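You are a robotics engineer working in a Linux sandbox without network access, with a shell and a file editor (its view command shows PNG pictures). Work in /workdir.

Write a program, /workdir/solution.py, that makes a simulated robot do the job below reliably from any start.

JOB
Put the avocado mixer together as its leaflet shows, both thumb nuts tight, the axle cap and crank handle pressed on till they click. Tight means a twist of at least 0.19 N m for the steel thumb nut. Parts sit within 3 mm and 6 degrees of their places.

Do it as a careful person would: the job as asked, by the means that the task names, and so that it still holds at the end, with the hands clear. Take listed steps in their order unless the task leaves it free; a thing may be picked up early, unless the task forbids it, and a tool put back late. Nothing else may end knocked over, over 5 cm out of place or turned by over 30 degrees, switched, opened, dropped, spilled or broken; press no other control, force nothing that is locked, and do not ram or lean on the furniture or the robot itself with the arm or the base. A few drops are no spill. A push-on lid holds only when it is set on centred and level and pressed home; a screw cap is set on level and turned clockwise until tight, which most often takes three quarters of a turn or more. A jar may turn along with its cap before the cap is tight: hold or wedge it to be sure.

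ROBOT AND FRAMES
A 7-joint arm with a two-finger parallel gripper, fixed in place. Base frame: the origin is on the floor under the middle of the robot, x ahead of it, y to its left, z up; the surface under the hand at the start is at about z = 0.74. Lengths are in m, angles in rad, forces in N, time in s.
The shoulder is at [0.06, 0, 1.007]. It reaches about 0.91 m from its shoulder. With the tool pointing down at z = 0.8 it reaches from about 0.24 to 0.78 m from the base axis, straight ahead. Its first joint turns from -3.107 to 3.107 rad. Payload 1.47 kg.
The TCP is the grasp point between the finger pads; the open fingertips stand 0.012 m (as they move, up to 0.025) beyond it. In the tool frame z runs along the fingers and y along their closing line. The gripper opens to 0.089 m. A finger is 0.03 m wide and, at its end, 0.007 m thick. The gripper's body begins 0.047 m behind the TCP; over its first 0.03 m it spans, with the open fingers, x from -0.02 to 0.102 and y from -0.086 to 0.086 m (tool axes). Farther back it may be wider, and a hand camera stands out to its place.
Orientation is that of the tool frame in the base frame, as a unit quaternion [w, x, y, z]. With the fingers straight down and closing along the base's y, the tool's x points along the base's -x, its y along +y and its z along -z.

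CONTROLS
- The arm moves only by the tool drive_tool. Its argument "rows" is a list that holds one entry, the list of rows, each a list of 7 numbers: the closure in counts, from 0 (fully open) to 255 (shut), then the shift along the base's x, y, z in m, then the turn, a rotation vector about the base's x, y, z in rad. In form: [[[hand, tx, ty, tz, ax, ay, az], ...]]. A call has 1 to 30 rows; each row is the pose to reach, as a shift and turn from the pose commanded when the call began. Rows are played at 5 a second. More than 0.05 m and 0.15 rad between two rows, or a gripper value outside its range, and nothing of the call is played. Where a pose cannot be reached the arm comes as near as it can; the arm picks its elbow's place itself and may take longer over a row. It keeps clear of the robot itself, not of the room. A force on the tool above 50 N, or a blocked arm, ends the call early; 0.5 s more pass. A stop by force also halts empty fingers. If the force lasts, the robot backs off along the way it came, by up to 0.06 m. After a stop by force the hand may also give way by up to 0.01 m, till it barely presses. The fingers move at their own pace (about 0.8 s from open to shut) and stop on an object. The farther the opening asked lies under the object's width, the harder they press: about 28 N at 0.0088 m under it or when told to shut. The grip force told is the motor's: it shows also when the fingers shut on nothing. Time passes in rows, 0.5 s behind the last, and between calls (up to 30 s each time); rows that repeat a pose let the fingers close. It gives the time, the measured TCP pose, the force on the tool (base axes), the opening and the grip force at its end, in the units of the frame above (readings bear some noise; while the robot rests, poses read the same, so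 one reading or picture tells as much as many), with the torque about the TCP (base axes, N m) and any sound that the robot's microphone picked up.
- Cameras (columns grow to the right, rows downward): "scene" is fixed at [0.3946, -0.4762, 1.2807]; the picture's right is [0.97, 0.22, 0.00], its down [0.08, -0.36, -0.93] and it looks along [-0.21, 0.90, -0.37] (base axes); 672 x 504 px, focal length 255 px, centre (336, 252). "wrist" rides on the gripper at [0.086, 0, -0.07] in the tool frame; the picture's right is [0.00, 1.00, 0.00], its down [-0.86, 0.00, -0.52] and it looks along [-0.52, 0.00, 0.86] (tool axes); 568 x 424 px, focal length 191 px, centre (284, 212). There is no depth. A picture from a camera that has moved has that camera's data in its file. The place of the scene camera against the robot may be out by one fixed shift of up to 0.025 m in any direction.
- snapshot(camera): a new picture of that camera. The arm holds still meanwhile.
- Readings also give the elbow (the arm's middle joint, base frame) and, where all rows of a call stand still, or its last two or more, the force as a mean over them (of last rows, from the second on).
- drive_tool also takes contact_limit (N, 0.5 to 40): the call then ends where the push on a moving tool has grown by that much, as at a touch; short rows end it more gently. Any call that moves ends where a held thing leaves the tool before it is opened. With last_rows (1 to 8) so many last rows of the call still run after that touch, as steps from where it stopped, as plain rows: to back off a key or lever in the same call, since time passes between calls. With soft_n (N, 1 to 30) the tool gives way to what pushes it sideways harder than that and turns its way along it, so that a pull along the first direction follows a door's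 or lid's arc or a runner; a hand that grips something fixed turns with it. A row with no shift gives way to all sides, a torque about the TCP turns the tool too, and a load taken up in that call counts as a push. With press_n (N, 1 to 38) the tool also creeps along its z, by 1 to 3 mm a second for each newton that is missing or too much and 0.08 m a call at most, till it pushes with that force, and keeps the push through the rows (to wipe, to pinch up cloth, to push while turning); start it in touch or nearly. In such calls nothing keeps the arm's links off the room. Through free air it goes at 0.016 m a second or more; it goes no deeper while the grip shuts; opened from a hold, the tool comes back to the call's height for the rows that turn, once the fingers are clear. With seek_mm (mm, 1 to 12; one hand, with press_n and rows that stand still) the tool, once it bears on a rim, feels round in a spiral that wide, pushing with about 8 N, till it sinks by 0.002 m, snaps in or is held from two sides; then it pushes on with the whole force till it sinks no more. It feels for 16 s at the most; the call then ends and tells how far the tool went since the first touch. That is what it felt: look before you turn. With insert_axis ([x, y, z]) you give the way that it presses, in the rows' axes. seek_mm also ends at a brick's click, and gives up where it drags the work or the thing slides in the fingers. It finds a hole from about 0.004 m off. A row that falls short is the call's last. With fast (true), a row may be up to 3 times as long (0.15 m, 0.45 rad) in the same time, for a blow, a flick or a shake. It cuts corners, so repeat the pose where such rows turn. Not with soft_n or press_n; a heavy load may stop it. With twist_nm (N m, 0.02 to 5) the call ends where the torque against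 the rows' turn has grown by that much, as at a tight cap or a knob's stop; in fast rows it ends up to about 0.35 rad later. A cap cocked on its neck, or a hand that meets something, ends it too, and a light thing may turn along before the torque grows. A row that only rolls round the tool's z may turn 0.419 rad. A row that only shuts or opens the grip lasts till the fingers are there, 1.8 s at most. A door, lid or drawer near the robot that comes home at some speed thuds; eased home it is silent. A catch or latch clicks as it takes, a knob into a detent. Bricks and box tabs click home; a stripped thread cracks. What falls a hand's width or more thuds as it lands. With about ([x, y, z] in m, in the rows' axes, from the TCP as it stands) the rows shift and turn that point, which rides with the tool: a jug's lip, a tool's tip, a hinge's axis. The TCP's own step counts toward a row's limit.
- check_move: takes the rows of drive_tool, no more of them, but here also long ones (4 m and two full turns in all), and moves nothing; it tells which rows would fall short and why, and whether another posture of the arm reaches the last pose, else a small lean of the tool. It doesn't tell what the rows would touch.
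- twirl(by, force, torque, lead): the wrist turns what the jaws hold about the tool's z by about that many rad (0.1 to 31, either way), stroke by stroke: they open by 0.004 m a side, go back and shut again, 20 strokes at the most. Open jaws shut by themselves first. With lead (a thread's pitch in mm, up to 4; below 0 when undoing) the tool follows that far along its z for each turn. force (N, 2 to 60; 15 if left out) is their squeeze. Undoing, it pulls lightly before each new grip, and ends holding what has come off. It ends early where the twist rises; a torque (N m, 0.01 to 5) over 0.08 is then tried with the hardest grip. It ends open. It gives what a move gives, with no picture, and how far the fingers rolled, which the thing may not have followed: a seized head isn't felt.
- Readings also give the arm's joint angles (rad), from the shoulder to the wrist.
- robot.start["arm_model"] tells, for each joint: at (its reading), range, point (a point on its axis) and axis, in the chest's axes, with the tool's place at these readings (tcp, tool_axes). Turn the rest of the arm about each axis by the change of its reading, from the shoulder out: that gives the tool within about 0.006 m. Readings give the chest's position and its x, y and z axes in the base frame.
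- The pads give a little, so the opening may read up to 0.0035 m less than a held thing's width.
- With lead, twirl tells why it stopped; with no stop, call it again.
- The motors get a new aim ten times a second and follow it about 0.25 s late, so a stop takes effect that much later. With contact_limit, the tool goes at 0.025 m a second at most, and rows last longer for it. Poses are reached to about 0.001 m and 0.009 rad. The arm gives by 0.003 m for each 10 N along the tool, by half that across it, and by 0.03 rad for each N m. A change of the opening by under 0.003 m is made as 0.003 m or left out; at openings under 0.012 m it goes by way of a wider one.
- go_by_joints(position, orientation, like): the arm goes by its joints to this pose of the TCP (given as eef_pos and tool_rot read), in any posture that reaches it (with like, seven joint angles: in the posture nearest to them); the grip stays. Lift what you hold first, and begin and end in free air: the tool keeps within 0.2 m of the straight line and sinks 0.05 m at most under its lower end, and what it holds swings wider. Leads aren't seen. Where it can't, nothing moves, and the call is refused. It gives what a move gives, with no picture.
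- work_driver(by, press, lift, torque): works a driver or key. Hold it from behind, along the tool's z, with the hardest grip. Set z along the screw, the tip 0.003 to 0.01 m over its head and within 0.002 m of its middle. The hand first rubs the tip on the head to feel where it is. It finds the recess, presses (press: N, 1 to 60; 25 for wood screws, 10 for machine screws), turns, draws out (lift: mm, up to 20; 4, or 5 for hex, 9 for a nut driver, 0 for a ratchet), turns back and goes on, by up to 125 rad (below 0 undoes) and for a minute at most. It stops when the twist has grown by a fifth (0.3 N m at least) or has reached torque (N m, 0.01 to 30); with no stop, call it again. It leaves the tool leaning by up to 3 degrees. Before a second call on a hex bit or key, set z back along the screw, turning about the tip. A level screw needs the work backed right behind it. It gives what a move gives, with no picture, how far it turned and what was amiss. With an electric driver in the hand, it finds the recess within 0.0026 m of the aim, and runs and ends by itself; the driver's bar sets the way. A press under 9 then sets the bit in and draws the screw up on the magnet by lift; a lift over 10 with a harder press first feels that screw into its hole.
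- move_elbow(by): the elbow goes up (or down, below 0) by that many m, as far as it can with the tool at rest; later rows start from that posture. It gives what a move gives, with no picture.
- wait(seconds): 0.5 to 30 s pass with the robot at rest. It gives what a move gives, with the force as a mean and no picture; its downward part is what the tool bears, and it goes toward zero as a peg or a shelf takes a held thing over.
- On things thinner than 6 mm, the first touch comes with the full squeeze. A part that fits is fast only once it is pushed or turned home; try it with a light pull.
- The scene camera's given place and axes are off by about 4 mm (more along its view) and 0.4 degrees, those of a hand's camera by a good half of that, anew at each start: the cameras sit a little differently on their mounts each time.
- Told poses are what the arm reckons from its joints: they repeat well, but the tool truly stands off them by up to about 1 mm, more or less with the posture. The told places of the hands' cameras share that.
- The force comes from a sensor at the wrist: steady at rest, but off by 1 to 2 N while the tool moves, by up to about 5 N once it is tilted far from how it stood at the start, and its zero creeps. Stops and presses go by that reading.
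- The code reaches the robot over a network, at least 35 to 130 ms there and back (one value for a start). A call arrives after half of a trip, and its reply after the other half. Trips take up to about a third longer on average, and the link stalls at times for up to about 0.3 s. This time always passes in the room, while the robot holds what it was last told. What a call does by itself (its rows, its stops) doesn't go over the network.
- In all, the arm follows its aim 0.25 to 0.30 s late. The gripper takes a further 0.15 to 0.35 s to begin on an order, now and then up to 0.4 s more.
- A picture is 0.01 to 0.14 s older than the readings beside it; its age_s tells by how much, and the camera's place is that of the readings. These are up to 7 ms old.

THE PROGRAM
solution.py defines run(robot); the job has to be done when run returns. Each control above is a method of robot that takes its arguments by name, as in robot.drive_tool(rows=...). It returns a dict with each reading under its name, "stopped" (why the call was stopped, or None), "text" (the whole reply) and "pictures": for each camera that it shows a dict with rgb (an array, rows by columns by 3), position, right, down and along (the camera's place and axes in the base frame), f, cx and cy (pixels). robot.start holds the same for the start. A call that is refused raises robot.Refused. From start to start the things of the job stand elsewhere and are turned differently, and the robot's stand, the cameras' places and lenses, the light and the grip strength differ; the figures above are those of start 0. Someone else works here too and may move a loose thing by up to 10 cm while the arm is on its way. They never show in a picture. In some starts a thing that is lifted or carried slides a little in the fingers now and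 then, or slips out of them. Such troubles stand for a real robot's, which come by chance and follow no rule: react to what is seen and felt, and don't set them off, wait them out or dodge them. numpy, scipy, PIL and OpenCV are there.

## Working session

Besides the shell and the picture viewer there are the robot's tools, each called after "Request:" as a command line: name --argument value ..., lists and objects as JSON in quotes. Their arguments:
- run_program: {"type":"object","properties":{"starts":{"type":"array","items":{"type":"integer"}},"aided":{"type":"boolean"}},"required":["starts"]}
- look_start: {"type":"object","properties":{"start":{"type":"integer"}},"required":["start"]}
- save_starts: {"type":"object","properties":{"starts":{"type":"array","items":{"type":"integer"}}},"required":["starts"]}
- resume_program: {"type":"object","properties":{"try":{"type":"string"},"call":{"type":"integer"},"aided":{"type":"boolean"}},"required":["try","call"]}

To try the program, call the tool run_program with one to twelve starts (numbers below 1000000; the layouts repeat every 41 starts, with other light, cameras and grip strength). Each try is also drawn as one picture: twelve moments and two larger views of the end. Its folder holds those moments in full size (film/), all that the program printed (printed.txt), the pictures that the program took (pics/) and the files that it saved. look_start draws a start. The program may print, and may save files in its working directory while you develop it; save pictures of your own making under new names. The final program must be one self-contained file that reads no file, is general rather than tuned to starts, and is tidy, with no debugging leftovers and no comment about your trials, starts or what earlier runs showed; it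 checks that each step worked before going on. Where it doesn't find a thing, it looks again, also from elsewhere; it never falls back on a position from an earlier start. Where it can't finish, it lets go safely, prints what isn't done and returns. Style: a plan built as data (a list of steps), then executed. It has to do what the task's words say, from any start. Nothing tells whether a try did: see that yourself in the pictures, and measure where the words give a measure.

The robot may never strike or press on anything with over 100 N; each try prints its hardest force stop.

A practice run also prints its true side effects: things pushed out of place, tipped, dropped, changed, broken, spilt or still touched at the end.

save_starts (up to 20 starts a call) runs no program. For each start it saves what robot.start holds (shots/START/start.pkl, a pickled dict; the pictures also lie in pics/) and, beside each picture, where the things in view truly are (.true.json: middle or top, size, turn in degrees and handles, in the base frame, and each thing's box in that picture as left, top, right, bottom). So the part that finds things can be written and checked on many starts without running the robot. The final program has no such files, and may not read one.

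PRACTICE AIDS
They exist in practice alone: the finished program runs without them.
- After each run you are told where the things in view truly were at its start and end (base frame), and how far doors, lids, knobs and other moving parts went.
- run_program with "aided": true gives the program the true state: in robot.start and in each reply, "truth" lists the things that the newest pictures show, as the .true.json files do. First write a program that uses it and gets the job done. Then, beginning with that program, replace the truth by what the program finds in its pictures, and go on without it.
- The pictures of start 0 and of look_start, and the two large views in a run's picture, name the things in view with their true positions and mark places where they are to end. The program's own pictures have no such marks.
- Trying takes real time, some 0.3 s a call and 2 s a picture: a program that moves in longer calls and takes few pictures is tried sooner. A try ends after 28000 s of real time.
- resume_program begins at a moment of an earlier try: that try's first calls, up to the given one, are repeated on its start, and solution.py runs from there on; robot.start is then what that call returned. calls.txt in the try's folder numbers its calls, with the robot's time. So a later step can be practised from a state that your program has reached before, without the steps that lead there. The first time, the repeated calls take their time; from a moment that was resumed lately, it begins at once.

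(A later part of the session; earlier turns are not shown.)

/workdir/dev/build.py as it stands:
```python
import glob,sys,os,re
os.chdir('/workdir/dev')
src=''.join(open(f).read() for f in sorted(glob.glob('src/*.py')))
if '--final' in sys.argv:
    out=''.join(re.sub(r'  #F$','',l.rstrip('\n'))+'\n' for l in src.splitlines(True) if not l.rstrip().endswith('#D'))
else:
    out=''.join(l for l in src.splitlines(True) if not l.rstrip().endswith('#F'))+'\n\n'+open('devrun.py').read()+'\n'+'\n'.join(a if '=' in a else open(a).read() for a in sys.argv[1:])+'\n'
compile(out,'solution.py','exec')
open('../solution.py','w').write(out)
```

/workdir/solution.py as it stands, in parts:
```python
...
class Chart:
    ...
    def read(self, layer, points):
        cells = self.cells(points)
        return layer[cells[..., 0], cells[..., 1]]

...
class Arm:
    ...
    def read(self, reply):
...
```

```bash
cd /workdir/dev; python build.py --final; cd /workdir; wc solution.py; awk 'length>120' solution.py | wc -l; grep -nE 'log\(|dev_|#D|#F' solution.py | head; python -c "import ast;ast.parse(open('solution.py').read())"; for s in 187 189 191; do echo == $s; grep -E 'tilt|FLIP|RIGHTING|HELD|TROUBLE' runs/071_start$s/log.txt | cut -c1-160 | head -24; done
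```

```text
  2629  16100 130004 solution.py
0
439:    r, g, b = np.log(rgb + 6).transpose(2, 0, 1)
441:    bluish = (x - y < -0.28) & (x - y > -0.7) & (y > 0.1) & (b > np.log(80))
444:    light = light - (np.median(light[bluish]) if bluish.mean() > 0.02 else np.log(160))
== 187
   tilt 0
   FLIPPED
   tilt 0
   FLIPPED
   tilt 86
   FLIPPED
   RIGHTING
   HELD p34
   tilt 0
   FLIPPED
   tilt 90
   FLIPPED
   tilt 180
   RIGHTING
   HELD p49
== 189
   tilt 0
   FLIPPED
   tilt 180
   RIGHTING
   HELD p30
   tilt 0
   FLIPPED
   tilt 0
   FLIPPED
   tilt 90
  TROUBLE the fingers met something on their way down
   tilt 90
   FLIPPED
   tilt 90
  TROUBLE the fingers met something on their way down
   tilt 0
   FLIPPED
   tilt 0
   FLIPPED
   tilt 87
   FLIPPED
   RIGHTING
   HELD p66
== 191
   tilt 0
   FLIPPED
   tilt 90
   FLIPPED
   tilt 171
   RIGHTING
   HELD p30
   tilt 0
   FLIPPED
   tilt 0
   FLIPPED
   tilt 0
   FLIPPED
   RIGHTING
   HELD p47
```

```bash
cd /workdir; cat dev/t_flip.py | head -70; for s in 187 191; do echo == $s; grep -vE '^\s*(move|look)' runs/071_start$s/log.txt | grep -A14 'RIGHTING' | cut -c1-150 | head -34; done
```

```text
def flip(F,part):
    for rests in ((90,),(180,155,140),(180,155,140)):
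        F.eye.locate(part); log('   tilt %.0f'%(part.pose.tilt/DEG))
        if part.pose.tilt>170*DEG: break
        if part.pose.tilt<10*DEG: rests=(90,)
        plan=next((p for p in (F.planner.to_table(part,((0,r),),np.inf) for r in rests) if p),None)
        if not plan: log('   NOFLIP'); return
        F.pick(part,plan[0]); F.put_down(plan[1]); log('   FLIPPED')
def run(robot):
    F=Fitter(robot); _wrap(robot); F.draw_near=lambda:None
    attempt(F,'stand',F.prepare)
    for step in PLAN[13:15]:
        part=F.bench.parts[step.part]; log('== 0',step.part,'call')
        attempt(F,'flip',flip,F,part); log('   RIGHTING')
        def go(): F.fetch(part,step); F.eye.shoot(); log('   HELD p%d'%DEV['pics']); F.recover()
        attempt(F,'nut',go)
== 187
   RIGHTING
   search first nut 0.56
   neck 0.32 0.06
   located c79 p26 [0.622 0.056 0.747] r 0.56 fit 0.67 
   plan first nut 7 inf
   plan first nut 31 inf
   plan first nut 31 9.4 pitch -125 26 [0.  0.  6.4] roll 71 113
     >> 81 out of reach, approached as far as the arm can row 1
   there? 0.66 of 0.66, fit 0.67 [0.  1.6 0. ]
   picked w 25.9 [ 0.9  0.  -0.1] [-0.   0.4  0.2]
     >> 87 out of reach, approached as far as the arm can row 1
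     >> 92 out of reach, approached as far as the arm can row 1
     >> 95 out of reach, approached as far as the arm can row 1
   search first nut 0.44
   located c96 p29 [0.564 0.039 0.753] r 0.51 fit 0.53 
--
   RIGHTING
   search second nut 0.65
   neck 0.36 0.08
   located c162 p44 [0.654 0.088 0.747] r 0.60 fit 0.76 
   plan second nut 7 inf
   plan second nut 31 inf
   plan second nut 31 8.8 pitch -125 26 [0.  0.  6.4] roll 68 61
   there? 0.67 of 0.67, fit 0.76 [0.  1.6 0. ]
   picked w 25.9 [ 0.1 -0.  -0.4] [-0.   0.4  0. ]
     >> 175 out of reach, approached as far as the arm can row 1
   search second nut 0.72
   neck 0.03 0.03
   located c176 p47 [ 0.653 -0.01   0.747] r 0.59 fit 0.84 
   plan second nut 7 0.6 pitch 0 26 [0.  0.  8.4] roll 16 -2
   there? 0.68 of 0.68, fit 0.84 [0.8 0.  0. ]
== 191
   RIGHTING
   search first nut 0.45
   neck 0.37 0.03
   located c70 p25 [ 0.651 -0.089  0.747] r 0.60 fit 0.60 
   plan first nut 7 inf
   plan first nut 31 inf
   plan first nut 31 7.9 pitch -125 26 [0.  0.  6.4] roll 70 67
     >> 72 out of reach, approached as far as the arm can row 1
   there? 0.71 of 0.71, fit 0.60 [0.8 0.8 0. ]
   picked w 25.3 [ 0.5 -0.  -0.6] [0.4 0.4 0.2]
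   search first nut 0.64
   neck 0.02 0.03
   located c84 p28 [ 0.67  -0.068  0.747] r 0.61 fit 0.85 
   plan first nut 7 2.8 pitch 16 26 [0.  0.  8.4] roll 6 2
   there? 0.68 of 0.68, fit 0.85 [0. 0. 0.]
--
   RIGHTING
   search second nut 0.67
   neck 0.05 0.04
   located c149 p45 [ 0.589 -0.067  0.747] r 0.53 fit 0.84 
   plan second nut 7 0.6 pitch 0 26 [0.  0.  8.4] roll -38 3
   there? 0.52 of 0.52, fit 0.84 [0. 0. 0.]
   picked w 25.3 [-0.3  0.  -0.3] [-0.1  0.3  0.2]
   HELD p47
```

```bash
cd /workdir; cp solution.py backup/final_v4.py; tail -42 solution.py
```

```text
    Step("first nut", "stand", (-POST, 0, 168), 14, finish="screw_on", short=7),
    Step("second nut", "stand", (POST, 0, 168), 14, finish="screw_on", short=7),
    Step("crank arm", "crank axle", (0, 0, 54.5), 37, yaw=180, keyed=True),
    Step("handle", "crank arm", (52, 0, 25.5), 16.5, finish="click_on", short=6),
    Step("cap", "crank axle", (0, 0, 80.5), 10.5, finish="click_on", short=4),
]
TRIES = 12


def attempt(fitter, subject, action, *arguments):
    """Tries an action a few times, freeing the hand after each trouble. Returns the last trouble, or None."""
    troubles = (Trouble, ValueError, fitter.arm.robot.Refused)
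    for _ in range(TRIES):
        try:
            return action(*arguments)
        except troubles as error:
            trouble = error
            print(f"Trouble with the {subject}: {trouble}.")
        for _ in range(2):
            try:
                fitter.recover()
                break
            except troubles:
                continue
    return trouble


def run(robot):
    fitter = Fitter(robot)
    left = list(PLAN)
    trouble = attempt(fitter, "stand", fitter.prepare)
    for part in [] if trouble else fitter.barred_parts():
        attempt(fitter, part.name, fitter.bring_forward, part)
    while left and not trouble:
        trouble = attempt(fitter, left[0].part, fitter.fit, left[0])
        if not trouble:
            left.pop(0)
    attempt(fitter, "hand", fitter.withdraw)
    if left:
        print(f"Stopped at the {left[0].part}: {trouble}. Not fitted: {', '.join(step.part for step in left)}.")
    else:
        print("The mixer is put together.")
```

Request:
run_program --starts '[192,193,194,195,196,197,198,199,200,201]' --aided false

```text
start 192: the program ran to its end; ended at 1509 s after 909 calls; force stops 1, the hardest at 50 N; side effects: none; picture: runs/072_start192/film.png
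truly, at the start (base frame, m): mixer stand middle [0.491, 0.448, 0.831], turned -42.0 degrees; mixer bowl middle [0.385, 0.703, 0.778], turned 61.0 degrees; splash guard middle [0.654, 0.312, 0.751], turned -48.0 degrees; mashing paddle middle [0.22, 0.583, 0.82], turned -45.0 degrees; gear deck middle [0.422, 0.354, 0.761], turned -42.0 degrees; top plate middle [0.372, 0.299, 0.758], turned -42.0 degrees; short axle middle [0.556, 0.262, 0.772], turned -46.0 degrees; crank axle middle [0.59, 0.228, 0.791], turned -46.0 degrees; brass bushing middle [0.534, 0.119, 0.749], turned 27.0 degrees; small gear middle [0.178, 0.456, 0.75], turned -29.0 degrees; double gear middle [0.08, 0.549, 0.758], turned 42.0 degrees; drive gear middle [0.128, 0.494, 0.758], turned 86.0 degrees; spacer sleeve middle [0.733, 0.359, 0.759], turned 133.0 degrees; spacer sleeve middle [0.825, 0.241, 0.759], turned 158.0 degrees; crank arm middle [0.221, 0.392, 0.755], turned 16.0 degrees; steel thumb nut middle [0.459, 0.172, 0.747], turned 76.0 degrees
truly, at the end (base frame, m): mixer stand middle [0.491, 0.448, 0.831], turned -42.0 degrees; mixer bowl middle [0.491, 0.449, 0.788], turned -107.0 degrees; splash guard middle [0.491, 0.449, 0.831], turned 2.0 degrees; gear deck middle [0.49, 0.448, 0.858], turned -42.0 degrees; top plate middle [0.491, 0.448, 0.905], turned -42.0 degrees; double gear middle [0.514, 0.427, 0.882], turned -44.0 degrees; drive gear middle [0.538, 0.406, 0.882], turned 79.0 degrees; spacer sleeve middle [0.416, 0.515, 0.883], turned -169.0 degrees; crank arm middle [0.517, 0.423, 0.928], turned 140.0 degrees; steel thumb nut middle [0.416, 0.515, 0.914], turned 79.0 degrees; axle cap middle [0.536, 0.406, 0.943], turned 56.0 degrees; crank handle middle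 [0.496, 0.44, 0.952], turned -54.0 degrees; plate rest middle [0.396, 0.326, 0.747], turned -42.0 degrees; axle holder middle [0.573, 0.245, 0.748], turned -46.0 degrees; peg board middle [0.224, 0.539, 0.754], turned -45.0 degrees
Trouble with the splash guard: it slipped out of the fingers.
Trouble with the second nut: there is no way to take it to its place.
Trouble with the crank arm: it slipped out of the fingers.
The mixer is put together.

start 193: the program ran to its end; ended at 1162 s after 679 calls; force stops 0; side effects: none; picture: runs/072_start193/film.png
truly, at the start (base frame, m): mixer stand middle [0.573, -0.127, 0.831], turned -96.0 degrees; mixer bowl middle [0.687, 0.09, 0.778], turned -23.0 degrees; splash guard middle [0.561, -0.332, 0.751], turned -93.0 degrees; mashing paddle middle [0.418, 0.157, 0.82], turned -90.0 degrees; gear deck middle [0.43, -0.145, 0.761], turned 100.0 degrees; top plate middle [0.373, -0.12, 0.758], turned -80.0 degrees; short axle middle [0.415, -0.319, 0.772], turned -98.0 degrees; crank axle middle [0.408, -0.367, 0.791], turned -98.0 degrees; brass bushing middle [0.537, -0.433, 0.749], turned -3.0 degrees; small gear middle [0.285, -0.048, 0.75], turned -78.0 degrees; double gear middle [0.285, 0.131, 0.758], turned -166.0 degrees; drive gear middle [0.408, 0.044, 0.768], turned -70.0 degrees; spacer sleeve middle [0.584, -0.444, 0.759], turned -164.0 degrees; spacer sleeve middle [0.482, -0.448, 0.759], turned -108.0 degrees; crank arm middle [0.554, 0.07, 0.755], turned -45.0 degrees; steel thumb nut middle [0.36, -0.474, 0.747], turned -82.0 degrees
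truly, at the end (base frame, m): mixer stand middle [0.573, -0.127, 0.831], turned -96.0 degrees; mixer bowl middle [0.573, -0.127, 0.788], turned -102.0 degrees; splash guard middle [0.574, -0.127, 0.831], turned -83.0 degrees; mashing paddle middle [0.573, -0.127, 0.824], turned -95.0 degrees; gear deck middle [0.573, -0.127, 0.858], turned -95.0 degrees; top plate middle [0.573, -0.127, 0.905], turned -96.0 degrees; short axle middle [0.57, -0.159, 0.88], turned -50.0 degrees; brass bushing middle [0.573, -0.127, 0.863], turned 6.0 degrees; small gear middle [0.573, -0.127, 0.882], turned -35.0 degrees; double gear middle [0.569, -0.159, 0.882], turned 97.0 degrees; drive gear middle [0.567, -0.19, 0.882], turned -98.0 degrees; spacer sleeve middle [0.583, -0.027, 0.883], turned -124.0 degrees; crank arm middle [0.569, -0.162, 0.928], turned 84.0 degrees; steel thumb nut middle [0.583, -0.028, 0.914], turned -40.0 degrees; steel thumb nut middle [0.563, -0.227, 0.914], turned 97.0 degrees; axle cap middle [0.566, -0.188, 0.943], turned -13.0 degrees
The mixer is put together.

start 194: the program ran to its end; ended at 1228 s after 744 calls; force stops 0; side effects: none; picture: runs/072_start194/film.png
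truly, at the start (base frame, m): mixer stand middle [0.553, 0.487, 0.831], turned -162.0 degrees; mixer bowl middle [0.39, 0.657, 0.778], turned -99.0 degrees; splash guard middle [0.637, 0.212, 0.751], turned -47.0 degrees; mashing paddle middle [0.22, 0.513, 0.82], turned -45.0 degrees; gear deck middle [0.423, 0.296, 0.761], turned -45.0 degrees; top plate middle [0.371, 0.243, 0.758], turned -45.0 degrees; short axle middle [0.52, 0.146, 0.772], turned -47.0 degrees; crank axle middle [0.553, 0.111, 0.791], turned -47.0 degrees; brass bushing middle [0.532, 0.033, 0.749], turned 17.0 degrees; small gear middle [0.274, 0.358, 0.75], turned 136.0 degrees; double gear middle [0.288, 0.417, 0.768], turned -93.0 degrees; drive gear middle [0.269, 0.586, 0.758], turned 44.0 degrees; spacer sleeve middle [0.593, 0.311, 0.759], turned -62.0 degrees; spacer sleeve middle [0.726, 0.078, 0.759], turned 59.0 degrees; crank arm middle [0.168, 0.345, 0.755], turned -85.0 degrees; steel thumb nut middle [0.468, 0.093, 0.747], turned -159.0 degrees
truly, at the end (base frame, m): mixer stand middle [0.466, 0.421, 0.831], turned 163.0 degrees; mixer bowl middle [0.465, 0.421, 0.788], turned 155.0 degrees; splash guard middle [0.466, 0.422, 0.831], turned -19.0 degrees; mashing paddle middle [0.466, 0.421, 0.824], turned -19.0 degrees; gear deck middle [0.466, 0.421, 0.858], turned -17.0 degrees; top plate middle [0.466, 0.421, 0.905], turned -17.0 degrees; double gear middle [0.496, 0.412, 0.882], turned -50.0 degrees; drive gear middle [0.526, 0.402, 0.882], turned -17.0 degrees; spacer sleeve middle [0.371, 0.451, 0.883], turned 117.0 degrees; crank arm middle [0.5, 0.41, 0.928], turned 163.0 degrees; steel thumb nut middle [0.371, 0.451, 0.914], turned -124.0 degrees; steel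 thumb nut middle [0.562, 0.391, 0.914], turned -113.0 degrees; axle cap middle [0.525, 0.402, 0.943], turned 64.0 degrees; crank handle middle [0.474, 0.418, 0.951], turned 162.0 degrees; plate rest middle [0.396, 0.269, 0.747], turned -45.0 degrees; peg board middle [0.224, 0.468, 0.754], turned -45.0 degrees
The mixer is put together.

start 195: the program ran to its end; ended at 1318 s after 761 calls; force stops 0; side effects: none; picture: runs/072_start195/film.png
truly, at the start (base frame, m): mixer stand middle [0.476, 0.45, 0.831], turned 55.0 degrees; mixer bowl middle [0.357, 0.588, 0.778], turned 54.0 degrees; splash guard middle [0.577, 0.307, 0.751], turned -32.0 degrees; mashing paddle middle [0.138, 0.512, 0.82], turned -47.0 degrees; gear deck middle [0.365, 0.324, 0.761], turned -45.0 degrees; top plate middle [0.313, 0.272, 0.758], turned -45.0 degrees; short axle middle [0.456, 0.188, 0.772], turned -28.0 degrees; crank axle middle [0.499, 0.166, 0.791], turned -28.0 degrees; brass bushing middle [0.527, -0.051, 0.749], turned -2.0 degrees; small gear middle [0.021, 0.418, 0.75], turned 180.0 degrees; double gear middle [0.25, 0.211, 0.758], turned 25.0 degrees; drive gear middle [0.345, 0.123, 0.758], turned -86.0 degrees; spacer sleeve middle [0.412, 0.107, 0.759], turned 145.0 degrees; spacer sleeve middle [0.584, 0.047, 0.759], turned 91.0 degrees; crank arm middle [-0.012, 0.513, 0.755], turned -154.0 degrees; steel thumb nut middle [0.693, 0.14, 0.747], turned -81.0 degrees
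truly, at the end (base frame, m): mixer stand middle [0.451, 0.441, 0.831], turned -12.0 degrees; mixer bowl middle [0.451, 0.441, 0.788], turned -2.0 degrees; splash guard middle [0.451, 0.441, 0.831], turned -17.0 degrees; gear deck middle [0.451, 0.441, 0.858], turned -12.0 degrees; top plate middle [0.451, 0.44, 0.905], turned -12.0 degrees; double gear middle [0.482, 0.434, 0.882], turned -1.0 degrees; drive gear middle [0.513, 0.427, 0.882], turned -72.0 degrees; spacer sleeve middle [0.353, 0.462, 0.883], turned -153.0 degrees; crank arm middle [0.486, 0.432, 0.928], turned 169.0 degrees; steel thumb nut middle [0.549, 0.42, 0.914], turned -122.0 degrees; steel thumb nut middle [0.353, 0.461, 0.914], turned -163.0 degrees; axle cap middle [0.511, 0.427, 0.943], turned -116.0 degrees; crank handle middle [0.459, 0.437, 0.951], turned -30.0 degrees; plate rest middle [0.337, 0.297, 0.747], turned -44.0 degrees; axle holder middle [0.477, 0.177, 0.748], turned -27.0 degrees; peg board middle [0.141, 0.467, 0.754], turned -47.0 degrees
The mixer is put together.

start 196: the program ran to its end; ended at 1227 s after 718 calls; force stops 1, the hardest at 50 N; side effects: none; picture: runs/072_start196/film.png
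truly, at the start (base frame, m): mixer stand middle [0.455, 0.484, 0.831], turned -48.0 degrees; mixer bowl middle [0.456, 0.775, 0.778], turned 15.0 degrees; splash guard middle [0.657, 0.364, 0.751], turned 42.0 degrees; mashing paddle middle [0.189, 0.669, 0.82], turned -41.0 degrees; gear deck middle [0.395, 0.381, 0.761], turned -46.0 degrees; top plate middle [0.342, 0.33, 0.758], turned -46.0 degrees; short axle middle [0.565, 0.278, 0.772], turned -44.0 degrees; crank axle middle [0.599, 0.244, 0.791], turned -44.0 degrees; brass bushing middle [0.325, 0.254, 0.749], turned 105.0 degrees; small gear middle [0.262, 0.322, 0.75], turned 140.0 degrees; double gear middle [0.509, 0.658, 0.758], turned -134.0 degrees; drive gear middle [0.04, 0.573, 0.758], turned 5.0 degrees; spacer sleeve middle [0.514, 0.236, 0.759], turned 155.0 degrees; spacer sleeve middle [0.734, 0.283, 0.759], turned 37.0 degrees; crank arm middle [0.233, 0.45, 0.755], turned 32.0 degrees; steel thumb nut middle [0.797, 0.287, 0.747], turned -139.0 degrees
truly, at the end (base frame, m): mixer stand middle [0.455, 0.484, 0.831], turned -48.0 degrees; mixer bowl middle [0.456, 0.484, 0.788], turned 36.0 degrees; splash guard middle [0.456, 0.484, 0.831], turned 68.0 degrees; gear deck middle [0.456, 0.484, 0.858], turned -48.0 degrees; top plate middle [0.455, 0.484, 0.905], turned -48.0 degrees; small gear middle [0.456, 0.484, 0.882], turned 134.0 degrees; double gear middle [0.477, 0.46, 0.882], turned -152.0 degrees; drive gear middle [0.498, 0.437, 0.882], turned -46.0 degrees; spacer sleeve middle [0.388, 0.558, 0.883], turned -118.0 degrees; spacer sleeve middle [0.523, 0.41, 0.883], turned 110.0 degrees; crank arm middle [0.478, 0.456, 0.928], turned 135.0 degrees; steel thumb nut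 middle [0.523, 0.41, 0.914], turned 144.0 degrees; steel thumb nut middle [0.388, 0.558, 0.914], turned -134.0 degrees; axle cap middle [0.496, 0.438, 0.943], turned -36.0 degrees; crank handle middle [0.458, 0.476, 0.951], turned 132.0 degrees; plate rest middle [0.368, 0.355, 0.747], turned -46.0 degrees
The mixer is put together.

start 197: the program ran to its end; ended at 1323 s after 802 calls; force stops 0; side effects: none; picture: runs/072_start197/film.png
truly, at the start (base frame, m): mixer stand middle [0.536, 0.423, 0.831], turned -42.0 degrees; mixer bowl middle [0.438, 0.618, 0.778], turned -56.0 degrees; splash guard middle [0.717, 0.28, 0.751], turned -39.0 degrees; mashing paddle middle [0.255, 0.548, 0.82], turned -45.0 degrees; gear deck middle [0.461, 0.341, 0.761], turned -47.0 degrees; top plate middle [0.407, 0.29, 0.758], turned -47.0 degrees; short axle middle [0.597, 0.24, 0.772], turned -67.0 degrees; crank axle middle [0.616, 0.196, 0.791], turned -67.0 degrees; brass bushing middle [0.806, 0.225, 0.749], turned 49.0 degrees; small gear middle [0.327, 0.443, 0.76], turned 28.0 degrees; double gear middle [0.28, 0.29, 0.758], turned -33.0 degrees; drive gear middle [0.135, 0.464, 0.758], turned -27.0 degrees; spacer sleeve middle [0.348, 0.261, 0.759], turned 151.0 degrees; spacer sleeve middle [0.543, 0.104, 0.759], turned -71.0 degrees; crank arm middle [0.282, 0.669, 0.755], turned 147.0 degrees; steel thumb nut middle [0.517, 0.195, 0.747], turned 151.0 degrees
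truly, at the end (base frame, m): mixer stand middle [0.523, 0.417, 0.831], turned -48.0 degrees; mixer bowl middle [0.523, 0.417, 0.788], turned -180.0 degrees; splash guard middle [0.523, 0.416, 0.831], turned -23.0 degrees; mashing paddle middle [0.523, 0.417, 0.824], turned -45.0 degrees; gear deck middle [0.523, 0.417, 0.858], turned -48.0 degrees; top plate middle [0.522, 0.417, 0.905], turned -48.0 degrees; double gear middle [0.544, 0.394, 0.882], turned -111.0 degrees; drive gear middle [0.565, 0.37, 0.882], turned -104.0 degrees; spacer sleeve middle [0.456, 0.491, 0.883], turned -29.0 degrees; crank arm middle [0.543, 0.387, 0.928], turned 142.0 degrees; steel thumb nut middle [0.59, 0.343, 0.914], turned 74.0 degrees; steel thumb nut middle [0.455, 0.491, 0.914], turned 90.0 degrees; axle cap middle [0.563, 0.371, 0.943], turned -106.0 degrees; crank handle middle [0.521, 0.403, 0.951], turned 133.0 degrees; plate rest middle [0.433, 0.315, 0.747], turned -47.0 degrees; axle holder middle [0.606, 0.218, 0.748], turned -67.0 degrees
The mixer is put together.

start 198: the program ran to its end; ended at 1048 s after 659 calls; force stops 0; side effects: none; picture: runs/072_start198/film.png
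truly, at the start (base frame, m): mixer stand middle [0.503, 0.313, 0.831], turned -46.0 degrees; mixer bowl middle [0.429, 0.532, 0.778], turned -40.0 degrees; splash guard middle [0.679, 0.175, 0.751], turned -47.0 degrees; mashing paddle middle [0.233, 0.437, 0.82], turned -40.0 degrees; gear deck middle [0.436, 0.222, 0.761], turned -47.0 degrees; top plate middle [0.382, 0.171, 0.758], turned -47.0 degrees; short axle middle [0.546, 0.11, 0.772], turned -34.0 degrees; crank axle middle [0.586, 0.083, 0.791], turned -34.0 degrees; brass bushing middle [0.506, 0.057, 0.749], turned 134.0 degrees; small gear middle [0.353, 0.436, 0.75], turned -145.0 degrees; double gear middle [0.09, 0.399, 0.758], turned 158.0 degrees; drive gear middle [0.168, 0.302, 0.758], turned -68.0 degrees; spacer sleeve middle [0.663, -0.066, 0.759], turned -46.0 degrees; spacer sleeve middle [0.568, -0.023, 0.759], turned 17.0 degrees; crank arm middle [0.232, 0.22, 0.755], turned 143.0 degrees; steel thumb nut middle [0.701, 0.035, 0.747], turned -148.0 degrees
truly, at the end (base frame, m): mixer stand middle [0.503, 0.313, 0.831], turned -46.0 degrees; mixer bowl middle [0.503, 0.313, 0.788], turned -116.0 degrees; splash guard middle [0.503, 0.312, 0.831], turned -32.0 degrees; mashing paddle middle [0.503, 0.313, 0.824], turned -46.0 degrees; gear deck middle [0.502, 0.313, 0.858], turned -46.0 degrees; top plate middle [0.502, 0.312, 0.905], turned -46.0 degrees; brass bushing middle [0.502, 0.313, 0.863], turned 163.0 degrees; small gear middle [0.502, 0.313, 0.882], turned -106.0 degrees; double gear middle [0.524, 0.289, 0.882], turned 67.0 degrees; drive gear middle [0.546, 0.266, 0.882], turned -107.0 degrees; spacer sleeve middle [0.433, 0.385, 0.883], turned 61.0 degrees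; crank arm middle [0.527, 0.286, 0.928], turned 133.0 degrees; steel thumb nut middle [0.572, 0.24, 0.914], turned 167.0 degrees; steel thumb nut middle [0.433, 0.385, 0.914], turned -146.0 degrees; axle cap middle [0.545, 0.267, 0.943], turned 163.0 degrees; crank handle middle [0.509, 0.306, 0.952], turned 120.0 degrees
The mixer is put together.

start 199: the program ran to its end; ended at 1356 s after 771 calls; force stops 0; side effects: none; picture: runs/072_start199/film.png
truly, at the start (base frame, m): mixer stand middle [0.106, 0.61, 0.831], turned 83.0 degrees; mixer bowl middle [-0.073, 0.617, 0.778], turned -14.0 degrees; splash guard middle [0.391, 0.545, 0.751], turned 10.0 degrees; mashing paddle middle [-0.107, 0.418, 0.82], turned 0.0 degrees; gear deck middle [0.196, 0.426, 0.761], turned 6.0 degrees; top plate middle [0.203, 0.353, 0.758], turned 6.0 degrees; short axle middle [0.392, 0.41, 0.772], turned 2.0 degrees; crank axle middle [0.44, 0.411, 0.791], turned 2.0 degrees; brass bushing middle [0.304, 0.271, 0.749], turned -70.0 degrees; small gear middle [0.118, 0.271, 0.75], turned -163.0 degrees; double gear middle [0.024, 0.301, 0.758], turned -37.0 degrees; drive gear middle [0.193, 0.272, 0.758], turned -152.0 degrees; spacer sleeve middle [0.393, 0.657, 0.759], turned -9.0 degrees; spacer sleeve middle [0.511, 0.31, 0.759], turned 27.0 degrees; crank arm middle [-0.201, 0.341, 0.755], turned 89.0 degrees; steel thumb nut middle [0.501, 0.652, 0.747], turned 145.0 degrees
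truly, at the end (base frame, m): mixer stand middle [0.14, 0.559, 0.831], turned 38.0 degrees; mixer bowl middle [0.14, 0.56, 0.788], turned -52.0 degrees; splash guard middle [0.14, 0.559, 0.831], turned 30.0 degrees; mashing paddle middle [0.14, 0.56, 0.824], turned 44.0 degrees; gear deck middle [0.139, 0.559, 0.858], turned -142.0 degrees; top plate middle [0.139, 0.559, 0.905], turned -142.0 degrees; double gear middle [0.114, 0.54, 0.882], turned -15.0 degrees; drive gear middle [0.089, 0.52, 0.882], turned -145.0 degrees; spacer sleeve middle [0.218, 0.621, 0.883], turned 65.0 degrees; crank arm middle [0.112, 0.536, 0.928], turned 35.0 degrees; steel thumb nut middle [0.061, 0.498, 0.914], turned -89.0 degrees; steel thumb nut middle [0.219, 0.621, 0.914], turned 68.0 degrees; axle cap middle [0.09, 0.521, 0.943], turned 113.0 degrees; crank handle middle [0.134, 0.551, 0.952], turned -22.0 degrees; peg board middle [-0.072, 0.39, 0.754], turned 0.0 degrees; plate rest middle [0.2, 0.389, 0.747], turned 6.0 degrees
Trouble with the cap: the fingers met something on their way down.
Trouble with the double gear: it slipped out of the fingers.
The mixer is put together.

start 200: the program ran to its end; ended at 1160 s after 728 calls; force stops 0; side effects: none; picture: runs/072_start200/film.png
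truly, at the start (base frame, m): mixer stand middle [0.616, -0.089, 0.831], turned -91.0 degrees; mixer bowl middle [0.571, 0.131, 0.778], turned 102.0 degrees; splash guard middle [0.557, -0.337, 0.751], turned 0.0 degrees; mashing paddle middle [0.429, 0.192, 0.82], turned -90.0 degrees; gear deck middle [0.418, -0.137, 0.761], turned -96.0 degrees; top plate middle [0.344, -0.129, 0.758], turned -96.0 degrees; short axle middle [0.428, -0.29, 0.772], turned -96.0 degrees; crank axle middle [0.423, -0.338, 0.791], turned -96.0 degrees; brass bushing middle [0.293, -0.406, 0.749], turned 151.0 degrees; small gear middle [0.347, -0.283, 0.75], turned 15.0 degrees; double gear middle [0.279, 0.173, 0.758], turned -164.0 degrees; drive gear middle [0.496, -0.012, 0.758], turned 111.0 degrees; spacer sleeve middle [0.503, -0.155, 0.759], turned -105.0 degrees; spacer sleeve middle [0.611, -0.457, 0.759], turned 150.0 degrees; crank arm middle [0.425, 0.091, 0.771], turned 13.0 degrees; steel thumb nut middle [0.503, -0.235, 0.747], turned 6.0 degrees
truly, at the end (base frame, m): mixer stand middle [0.616, -0.089, 0.831], turned -91.0 degrees; mixer bowl middle [0.616, -0.089, 0.788], turned 29.0 degrees; splash guard middle [0.615, -0.089, 0.831], turned 13.0 degrees; mashing paddle middle [0.616, -0.089, 0.824], turned -89.0 degrees; gear deck middle [0.616, -0.089, 0.858], turned -91.0 degrees; top plate middle [0.616, -0.089, 0.905], turned -91.0 degrees; double gear middle [0.616, -0.121, 0.882], turned -118.0 degrees; drive gear middle [0.615, -0.153, 0.882], turned 27.0 degrees; spacer sleeve middle [0.618, 0.011, 0.883], turned -166.0 degrees; crank arm middle [0.616, -0.125, 0.928], turned 87.0 degrees; steel thumb nut middle [0.615, -0.189, 0.914], turned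 -53.0 degrees; steel thumb nut middle [0.617, 0.011, 0.914], turned 86.0 degrees; axle cap middle [0.614, -0.151, 0.943], turned -13.0 degrees; crank handle middle [0.617, -0.098, 0.952], turned -101.0 degrees; plate rest middle [0.38, -0.133, 0.747], turned -96.0 degrees; axle holder middle [0.426, -0.313, 0.748], turned -96.0 degrees
The mixer is put together.

start 201: the program ran to its end; ended at 1152 s after 664 calls; force stops 0; side effects: none; picture: runs/072_start201/film.png
truly, at the start (base frame, m): mixer stand middle [0.587, 0.341, 0.831], turned -31.0 degrees; mixer bowl middle [0.381, 0.548, 0.778], turned 30.0 degrees; splash guard middle [0.775, 0.18, 0.751], turned -45.0 degrees; mashing paddle middle [0.291, 0.442, 0.82], turned -45.0 degrees; gear deck middle [0.516, 0.22, 0.761], turned -49.0 degrees; top plate middle [0.46, 0.171, 0.758], turned -49.0 degrees; short axle middle [0.601, 0.077, 0.772], turned -45.0 degrees; crank axle middle [0.635, 0.043, 0.791], turned -45.0 degrees; brass bushing middle [0.805, 0.077, 0.749], turned -66.0 degrees; small gear middle [0.343, 0.191, 0.75], turned 59.0 degrees; double gear middle [0.176, 0.359, 0.758], turned 141.0 degrees; drive gear middle [0.254, 0.282, 0.758], turned -3.0 degrees; spacer sleeve middle [0.416, 0.1, 0.759], turned -77.0 degrees; spacer sleeve middle [0.767, -0.01, 0.759], turned 116.0 degrees; crank arm middle [0.337, 0.342, 0.765], turned 170.0 degrees; steel thumb nut middle [0.724, -0.123, 0.747], turned 171.0 degrees
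truly, at the end (base frame, m): mixer stand middle [0.561, 0.333, 0.831], turned -41.0 degrees; mixer bowl middle [0.562, 0.332, 0.788], turned -40.0 degrees; splash guard middle [0.561, 0.333, 0.831], turned -25.0 degrees; gear deck middle [0.562, 0.332, 0.858], turned -41.0 degrees; top plate middle [0.562, 0.332, 0.905], turned -41.0 degrees; double gear middle [0.586, 0.312, 0.882], turned 55.0 degrees; drive gear middle [0.61, 0.291, 0.882], turned -40.0 degrees; spacer sleeve middle [0.486, 0.398, 0.883], turned -43.0 degrees; crank arm middle [0.589, 0.309, 0.928], turned 138.0 degrees; steel thumb nut middle [0.485, 0.398, 0.914], turned -96.0 degrees; steel thumb nut middle [0.637, 0.267, 0.914], turned 33.0 degrees; axle cap middle [0.608, 0.291, 0.943], turned -104.0 degrees; crank handle middle [0.568, 0.326, 0.951], turned -86.0 degrees; plate rest middle [0.487, 0.195, 0.747], turned -49.0 degrees; axle holder middle [0.618, 0.06, 0.748], turned -45.0 degrees; peg board middle [0.295, 0.398, 0.754], turned -45.0 degrees
The mixer is put together.
```

```bash
cd /workdir/dev; cat ends.py; python ends.py 072 192 193 194 195 196; cp /tmp/a.png /tmp/a1.png; python ends.py 072 197 198 199 200 201; cp /tmp/a.png /tmp/a2.png; ls ../runs/072_start192; head -5 ../runs/072_start192/calls.txt | cut -c1-300
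```

```text
import cv2,sys,numpy as np
run,*starts=sys.argv[1:]
ims=[]
for s in starts:
    im=cv2.imread(f'../runs/{run}_start{s}/film.png')
    a=cv2.resize(im[400:600,986:1253][30:170,70:250],None,fx=2,fy=2,interpolation=cv2.INTER_CUBIC); b=im[600:800,780:1140]
    t=np.vstack([a,b]); cv2.putText(t,s,(4,20),0,.7,(255,255,255),2); ims.append(t)
while len(ims)%4: ims.append(ims[0]*0)
cv2.imwrite('/tmp/a.png',np.vstack([np.hstack(ims[i:i+4]) for i in range(0,len(ims),4)]))
calls.txt
film
film.png
pics
printed.txt
solution.py
1 0.9 s drive_tool
2 3.1 s drive_tool
3 7.7 s drive_tool
4 7.8 s snapshot
5 9.4 s drive_tool
```

View /tmp/a1.png

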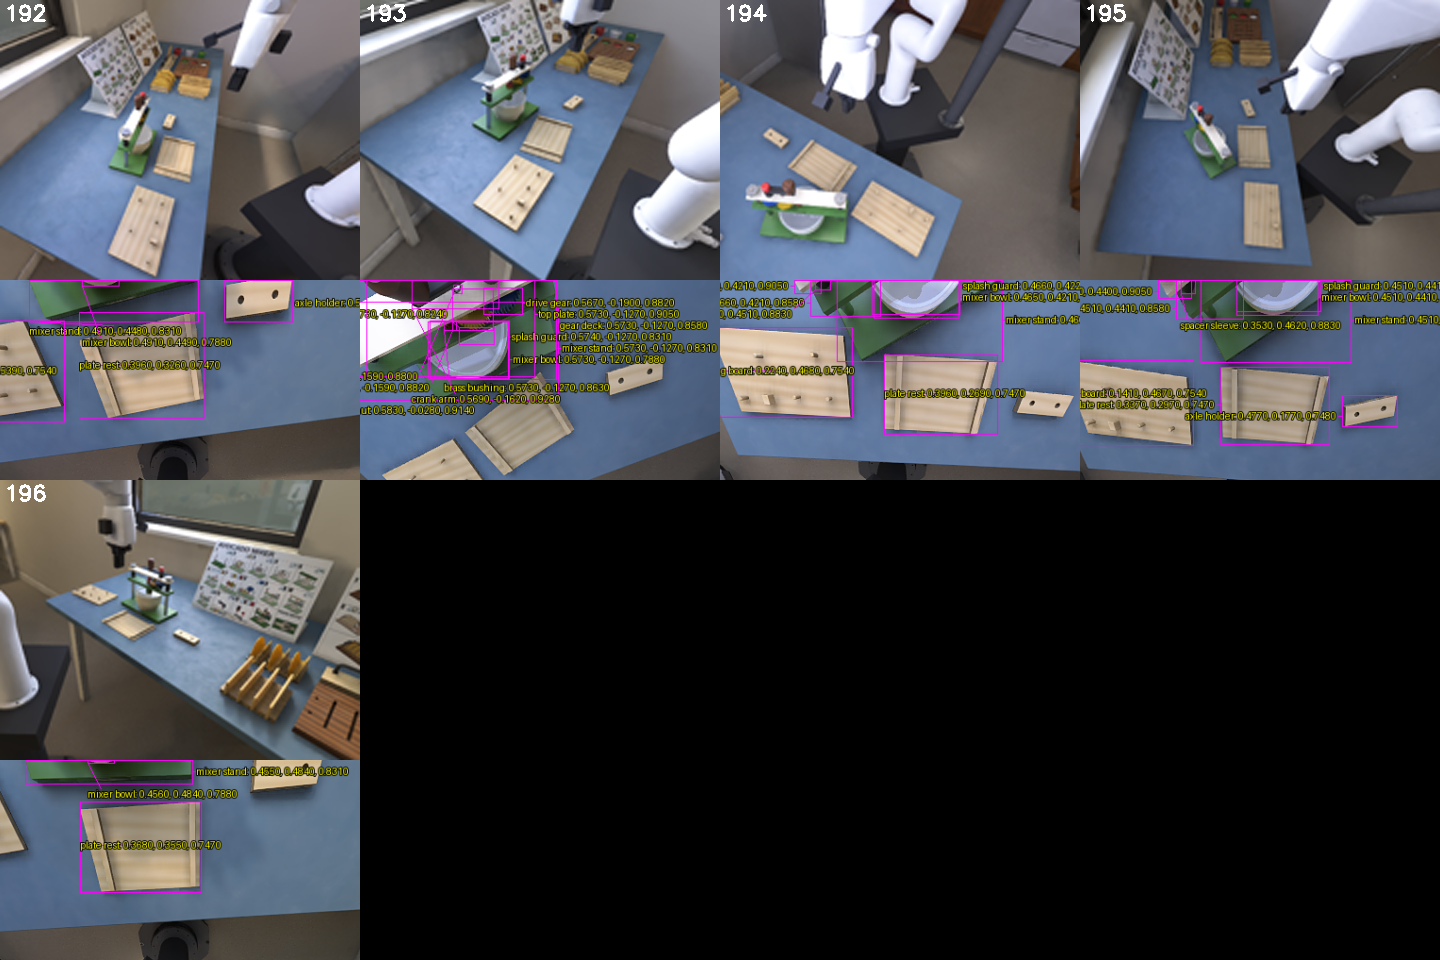

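View /tmp/a2.png

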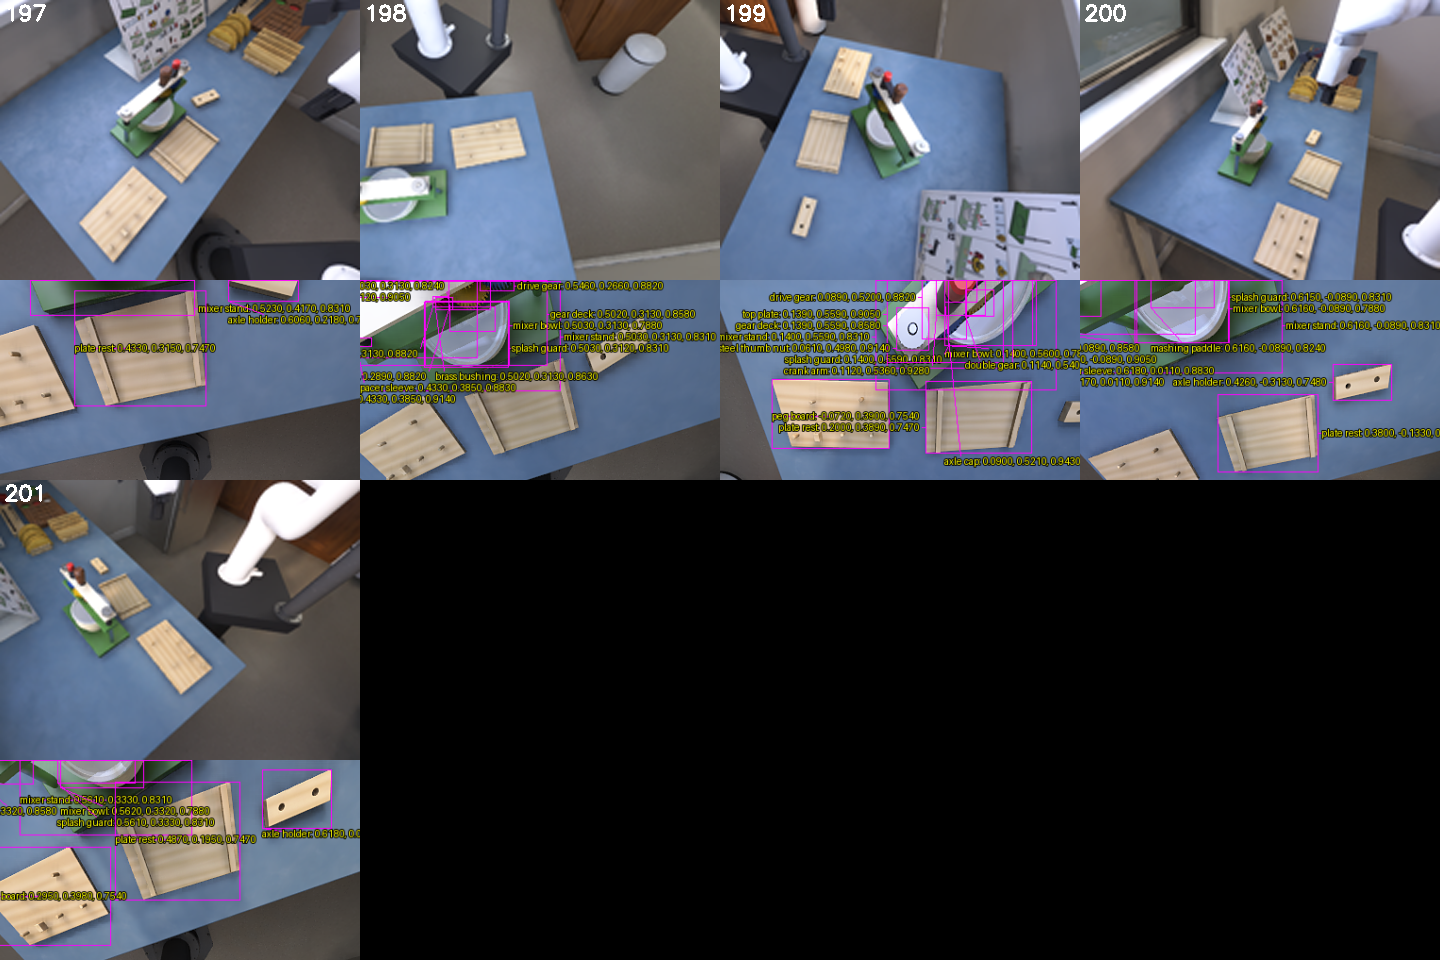

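```bash
cd /workdir/dev; cat cm.py pc.py; ls ../runs/072_start192/pics | grep png | tail -3; grep -vE 'drive_tool$|snapshot$|check_move$|wait$' ../runs/072_start192/calls.txt | cut -c1-140 | tail -50; grep -n -i 'force' ../runs/072_start19[26]/calls.txt | cut -c1-160
```

```text
# cm.py RUN t0 t1 : call -> picture numbers
import sys,glob
run,t0,t1=sys.argv[1],float(sys.argv[2]),float(sys.argv[3])
ps=sorted(int(f.split('/')[-1].split('_')[0]) for f in glob.glob(f'/workdir/runs/{run}/pics/*wrist.png'))[1:]
cs=[l.split() for l in open(f'/workdir/runs/{run}/calls.txt') if 'snapshot' in l]
print(' '.join(f'{p}(c{c[0]},{float(c[1]):.0f}s)' for p,c in zip(ps,cs) if t0<float(c[1])<t1))
# pc.py RUN call call ... : crops of the run's pictures by call number
import sys,cv2,numpy as np
run,*ks=sys.argv[1:]
ims=[]
for k in ks:
    im=cv2.imread(f'/workdir/runs/{run}/pics/{int(k):03d}_wrist.png')[0:330,84:484].copy(); cv2.putText(im,k,(4,16),0,.55,(0,255,255),2); ims.append(im)
while len(ims)%3: ims.append(ims[0]*0)
cv2.imwrite('/tmp/a.png',np.vstack([np.hstack(ims[i:i+3]) for i in range(0,len(ims),3)]))
946_wrist.png
963_wrist.png
965_wrist.png
8 12.5 s move_elbow
13 21.6 s move_elbow
75 154.8 s move_elbow
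372 595.3 s move_elbow
375 599.4 s move_elbow
378 604.7 s move_elbow
395 632.9 s move_elbow
526 850.1 s move_elbow
586 967.1 s move_elbow
589 970.8 s move_elbow
594 978.5 s move_elbow
597 984.5 s move_elbow
601 996.4 s move_elbow
604 999.2 s move_elbow
631 1054.0 s move_elbow
763 1248.9 s move_elbow
766 1252.9 s move_elbow
769 1257.1 s move_elbow
779 1271.8 s move_elbow
782 1275.6 s move_elbow
785 1283.3 s move_elbow
836 1390.7 s move_elbow
```

```bash
cd /workdir; grep -n 'def screw_on' -A62 solution.py; grep -n 'def click_on' -A34 solution.py
```

```text
2453:    def screw_on(self, nut):
2454-        """Turns a nut down in strokes, each as long as there is room for, and tightens it."""
2455-        arm, stroke = self.arm, self.planner.to_screw(nut)
2456-        if not stroke:
2457-            raise Trouble("there is no room to turn it")
2458-        (start, angle), axis = stroke, self.bench.stand.pose(nut.seat.p)
2459-        opened, swing = (nut.grips[0].width + 7) * MM, 0.35 if start.axis[2] < -0.999 else 0.14
2460-
2461-        def strokes(first, last, step, sink=0.0):
2462-            angles = np.linspace(first, last, int(np.ceil(abs(last - first) / step)) + 1)[1:]
2463-            return [start.turned(-UP * a, axis).shifted(-UP * sink * (0.6 + a / FULL)) for a in angles]
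2464-
2465-        def grip():
2466-            arm.set_opening(0)
2467-            if arm.opening < 22 * MM:
2468-                raise Trouble("it is not on its post")
2469-
2470-        def go_back(gone):
2471-            arm.set_opening(opened)
2472-            arm.follow(line(arm.aim, start.turned(-UP * gone, axis)) + strokes(gone, 0, swing))
2473-
2474-        def run_down():
2475-            """A quick stroke. Returns whether the torque stopped it."""
2476-            grip()
2477-            arm.play(strokes(0, angle, swing, THREAD), twist_nm=SNUG)
2478-            gone, stopped = wrap(lean_of(start)[1] - lean_of(arm.aim)[1] - angle / 2) + angle / 2, "torque" in arm.stop
2479-            go_back(gone)
2480-            return stopped
2481-
2482-        def tighten():
2483-            """A slow stroke, in which the fingers slip in the end. Returns the torque that the nut bore before that."""
2484-            by, zero, torques = min(angle, 56 * DEG), arm.torque[2], []
2485-            grip()
2486-            for pose in strokes(0, by, 7 * DEG, THREAD):
2487-                arm.play([pose])
2488-                torques.append(arm.torque[2] - zero)
2489-            go_back(by)
2490-            return max(torques[:-2])
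2491-
2492-        arm.lift(0.015)
2493-        self.pilot.go_over(start)
2494-        if not self.pilot.descend(start, 5):
2495-            raise Trouble("the fingers met something beside it")
2496-        zero = arm.rest()
2497-        grip()
2498-        centring = flat(arm.rest() - zero) / SIDE_STIFFNESS
2499-        start, axis = start.shifted(centring), axis + centring
2500-        for _ in range(int(9 * FULL / angle)):
2501-            if run_down() and any(tighten() > TIGHT for _ in range(2)):
2502-                nut.pose, nut.fast = self.bench.stand.pose @ nut.seat, True
2503-                return
2504-        raise Trouble("it does not get tight")
2505-
2506-    def place(self, part, step):
2507-        """Takes a part to its seat and lets it go there; one that sticks is lifted off and tried again."""
2508-        if self.pilot.part is not part:
2509-            self.spin = self.fetch(part, step)
2510-        for again, last in ((False, False), (True, False), (True, True)):
2511-            gap = self.bring(step, again)
2512-            down = gap is not None and gap < max(SEATED + step.short * MM, last * (step.entry - 3) * MM)
2513-            if down and (not step.wiggle or self.in_hole()):
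2514-                self.let_go(self.pilot.grasp.eased)
2515-                part.seat = self.bench.stand.pose.inverse() @ upright(self.seat_for(step)[0].p, part.pose.yaw)
2448:    def click_on(self, part):
2449-        part.fast = self.arm.clicked or self.press(part, 0, till_click=True)
2450-        if not part.fast:
2451-            raise Trouble("it did not click")
2452-
2453-    def screw_on(self, nut):
2454-        """Turns a nut down in strokes, each as long as there is room for, and tightens it."""
2455-        arm, stroke = self.arm, self.planner.to_screw(nut)
2456-        if not stroke:
2457-            raise Trouble("there is no room to turn it")
2458-        (start, angle), axis = stroke, self.bench.stand.pose(nut.seat.p)
2459-        opened, swing = (nut.grips[0].width + 7) * MM, 0.35 if start.axis[2] < -0.999 else 0.14
2460-
2461-        def strokes(first, last, step, sink=0.0):
2462-            angles = np.linspace(first, last, int(np.ceil(abs(last - first) / step)) + 1)[1:]
2463-            return [start.turned(-UP * a, axis).shifted(-UP * sink * (0.6 + a / FULL)) for a in angles]
2464-
2465-        def grip():
2466-            arm.set_opening(0)
2467-            if arm.opening < 22 * MM:
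2468-                raise Trouble("it is not on its post")
2469-
2470-        def go_back(gone):
2471-            arm.set_opening(opened)
2472-            arm.follow(line(arm.aim, start.turned(-UP * gone, axis)) + strokes(gone, 0, swing))
2473-
2474-        def run_down():
2475-            """A quick stroke. Returns whether the torque stopped it."""
2476-            grip()
2477-            arm.play(strokes(0, angle, swing, THREAD), twist_nm=SNUG)
2478-            gone, stopped = wrap(lean_of(start)[1] - lean_of(arm.aim)[1] - angle / 2) + angle / 2, "torque" in arm.stop
2479-            go_back(gone)
2480-            return stopped
2481-
2482-        def tighten():
```

```bash
cd /workdir/dev; python cm.py 072_start192 930 1510; python pc.py 072_start192 $(python cm.py 072_start192 1130 1510 | tr ' ' '\n' | cut -d'(' -f1 | head -15)
```

```text
630(c580,953s) 632(c582,956s) 634(c584,962s) 637(c587,967s) 640(c590,971s) 642(c592,975s) 645(c595,978s) 648(c598,984s) 653(c602,996s) 656(c605,999s) 658(c607,1001s) 660(c609,1003s) 662(c611,1009s) 664(c613,1011s) 666(c615,1013s) 668(c617,1014s) 670(c619,1016s) 673(c622,1035s) 675(c624,1038s) 677(c626,1042s) 684(c632,1054s) 814(c759,1242s) 816(c761,1244s) 819(c764,1249s) 822(c767,1253s) 825(c770,1257s) 835(c780,1272s) 838(c783,1276s) 841(c786,1283s) 843(c788,1286s) 846(c790,1297s) 855(c799,1312s) 857(c801,1315s) 859(c803,1325s) 868(c812,1345s) 870(c814,1348s) 872(c816,1352s) 877(c821,1361s) 885(c828,1372s) 887(c830,1375s) 889(c832,1380s) 891(c834,1383s) 894(c837,1391s) 903(c846,1411s) 905(c848,1414s) 907(c850,1416s) 912(c855,1424s) 933(c875,1452s) 935(c877,1455s) 937(c879,1460s) 939(c881,1463s) 941(c883,1466s) 946(c888,1475s) 963(c905,1501s) 965(c907,1504s)
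```

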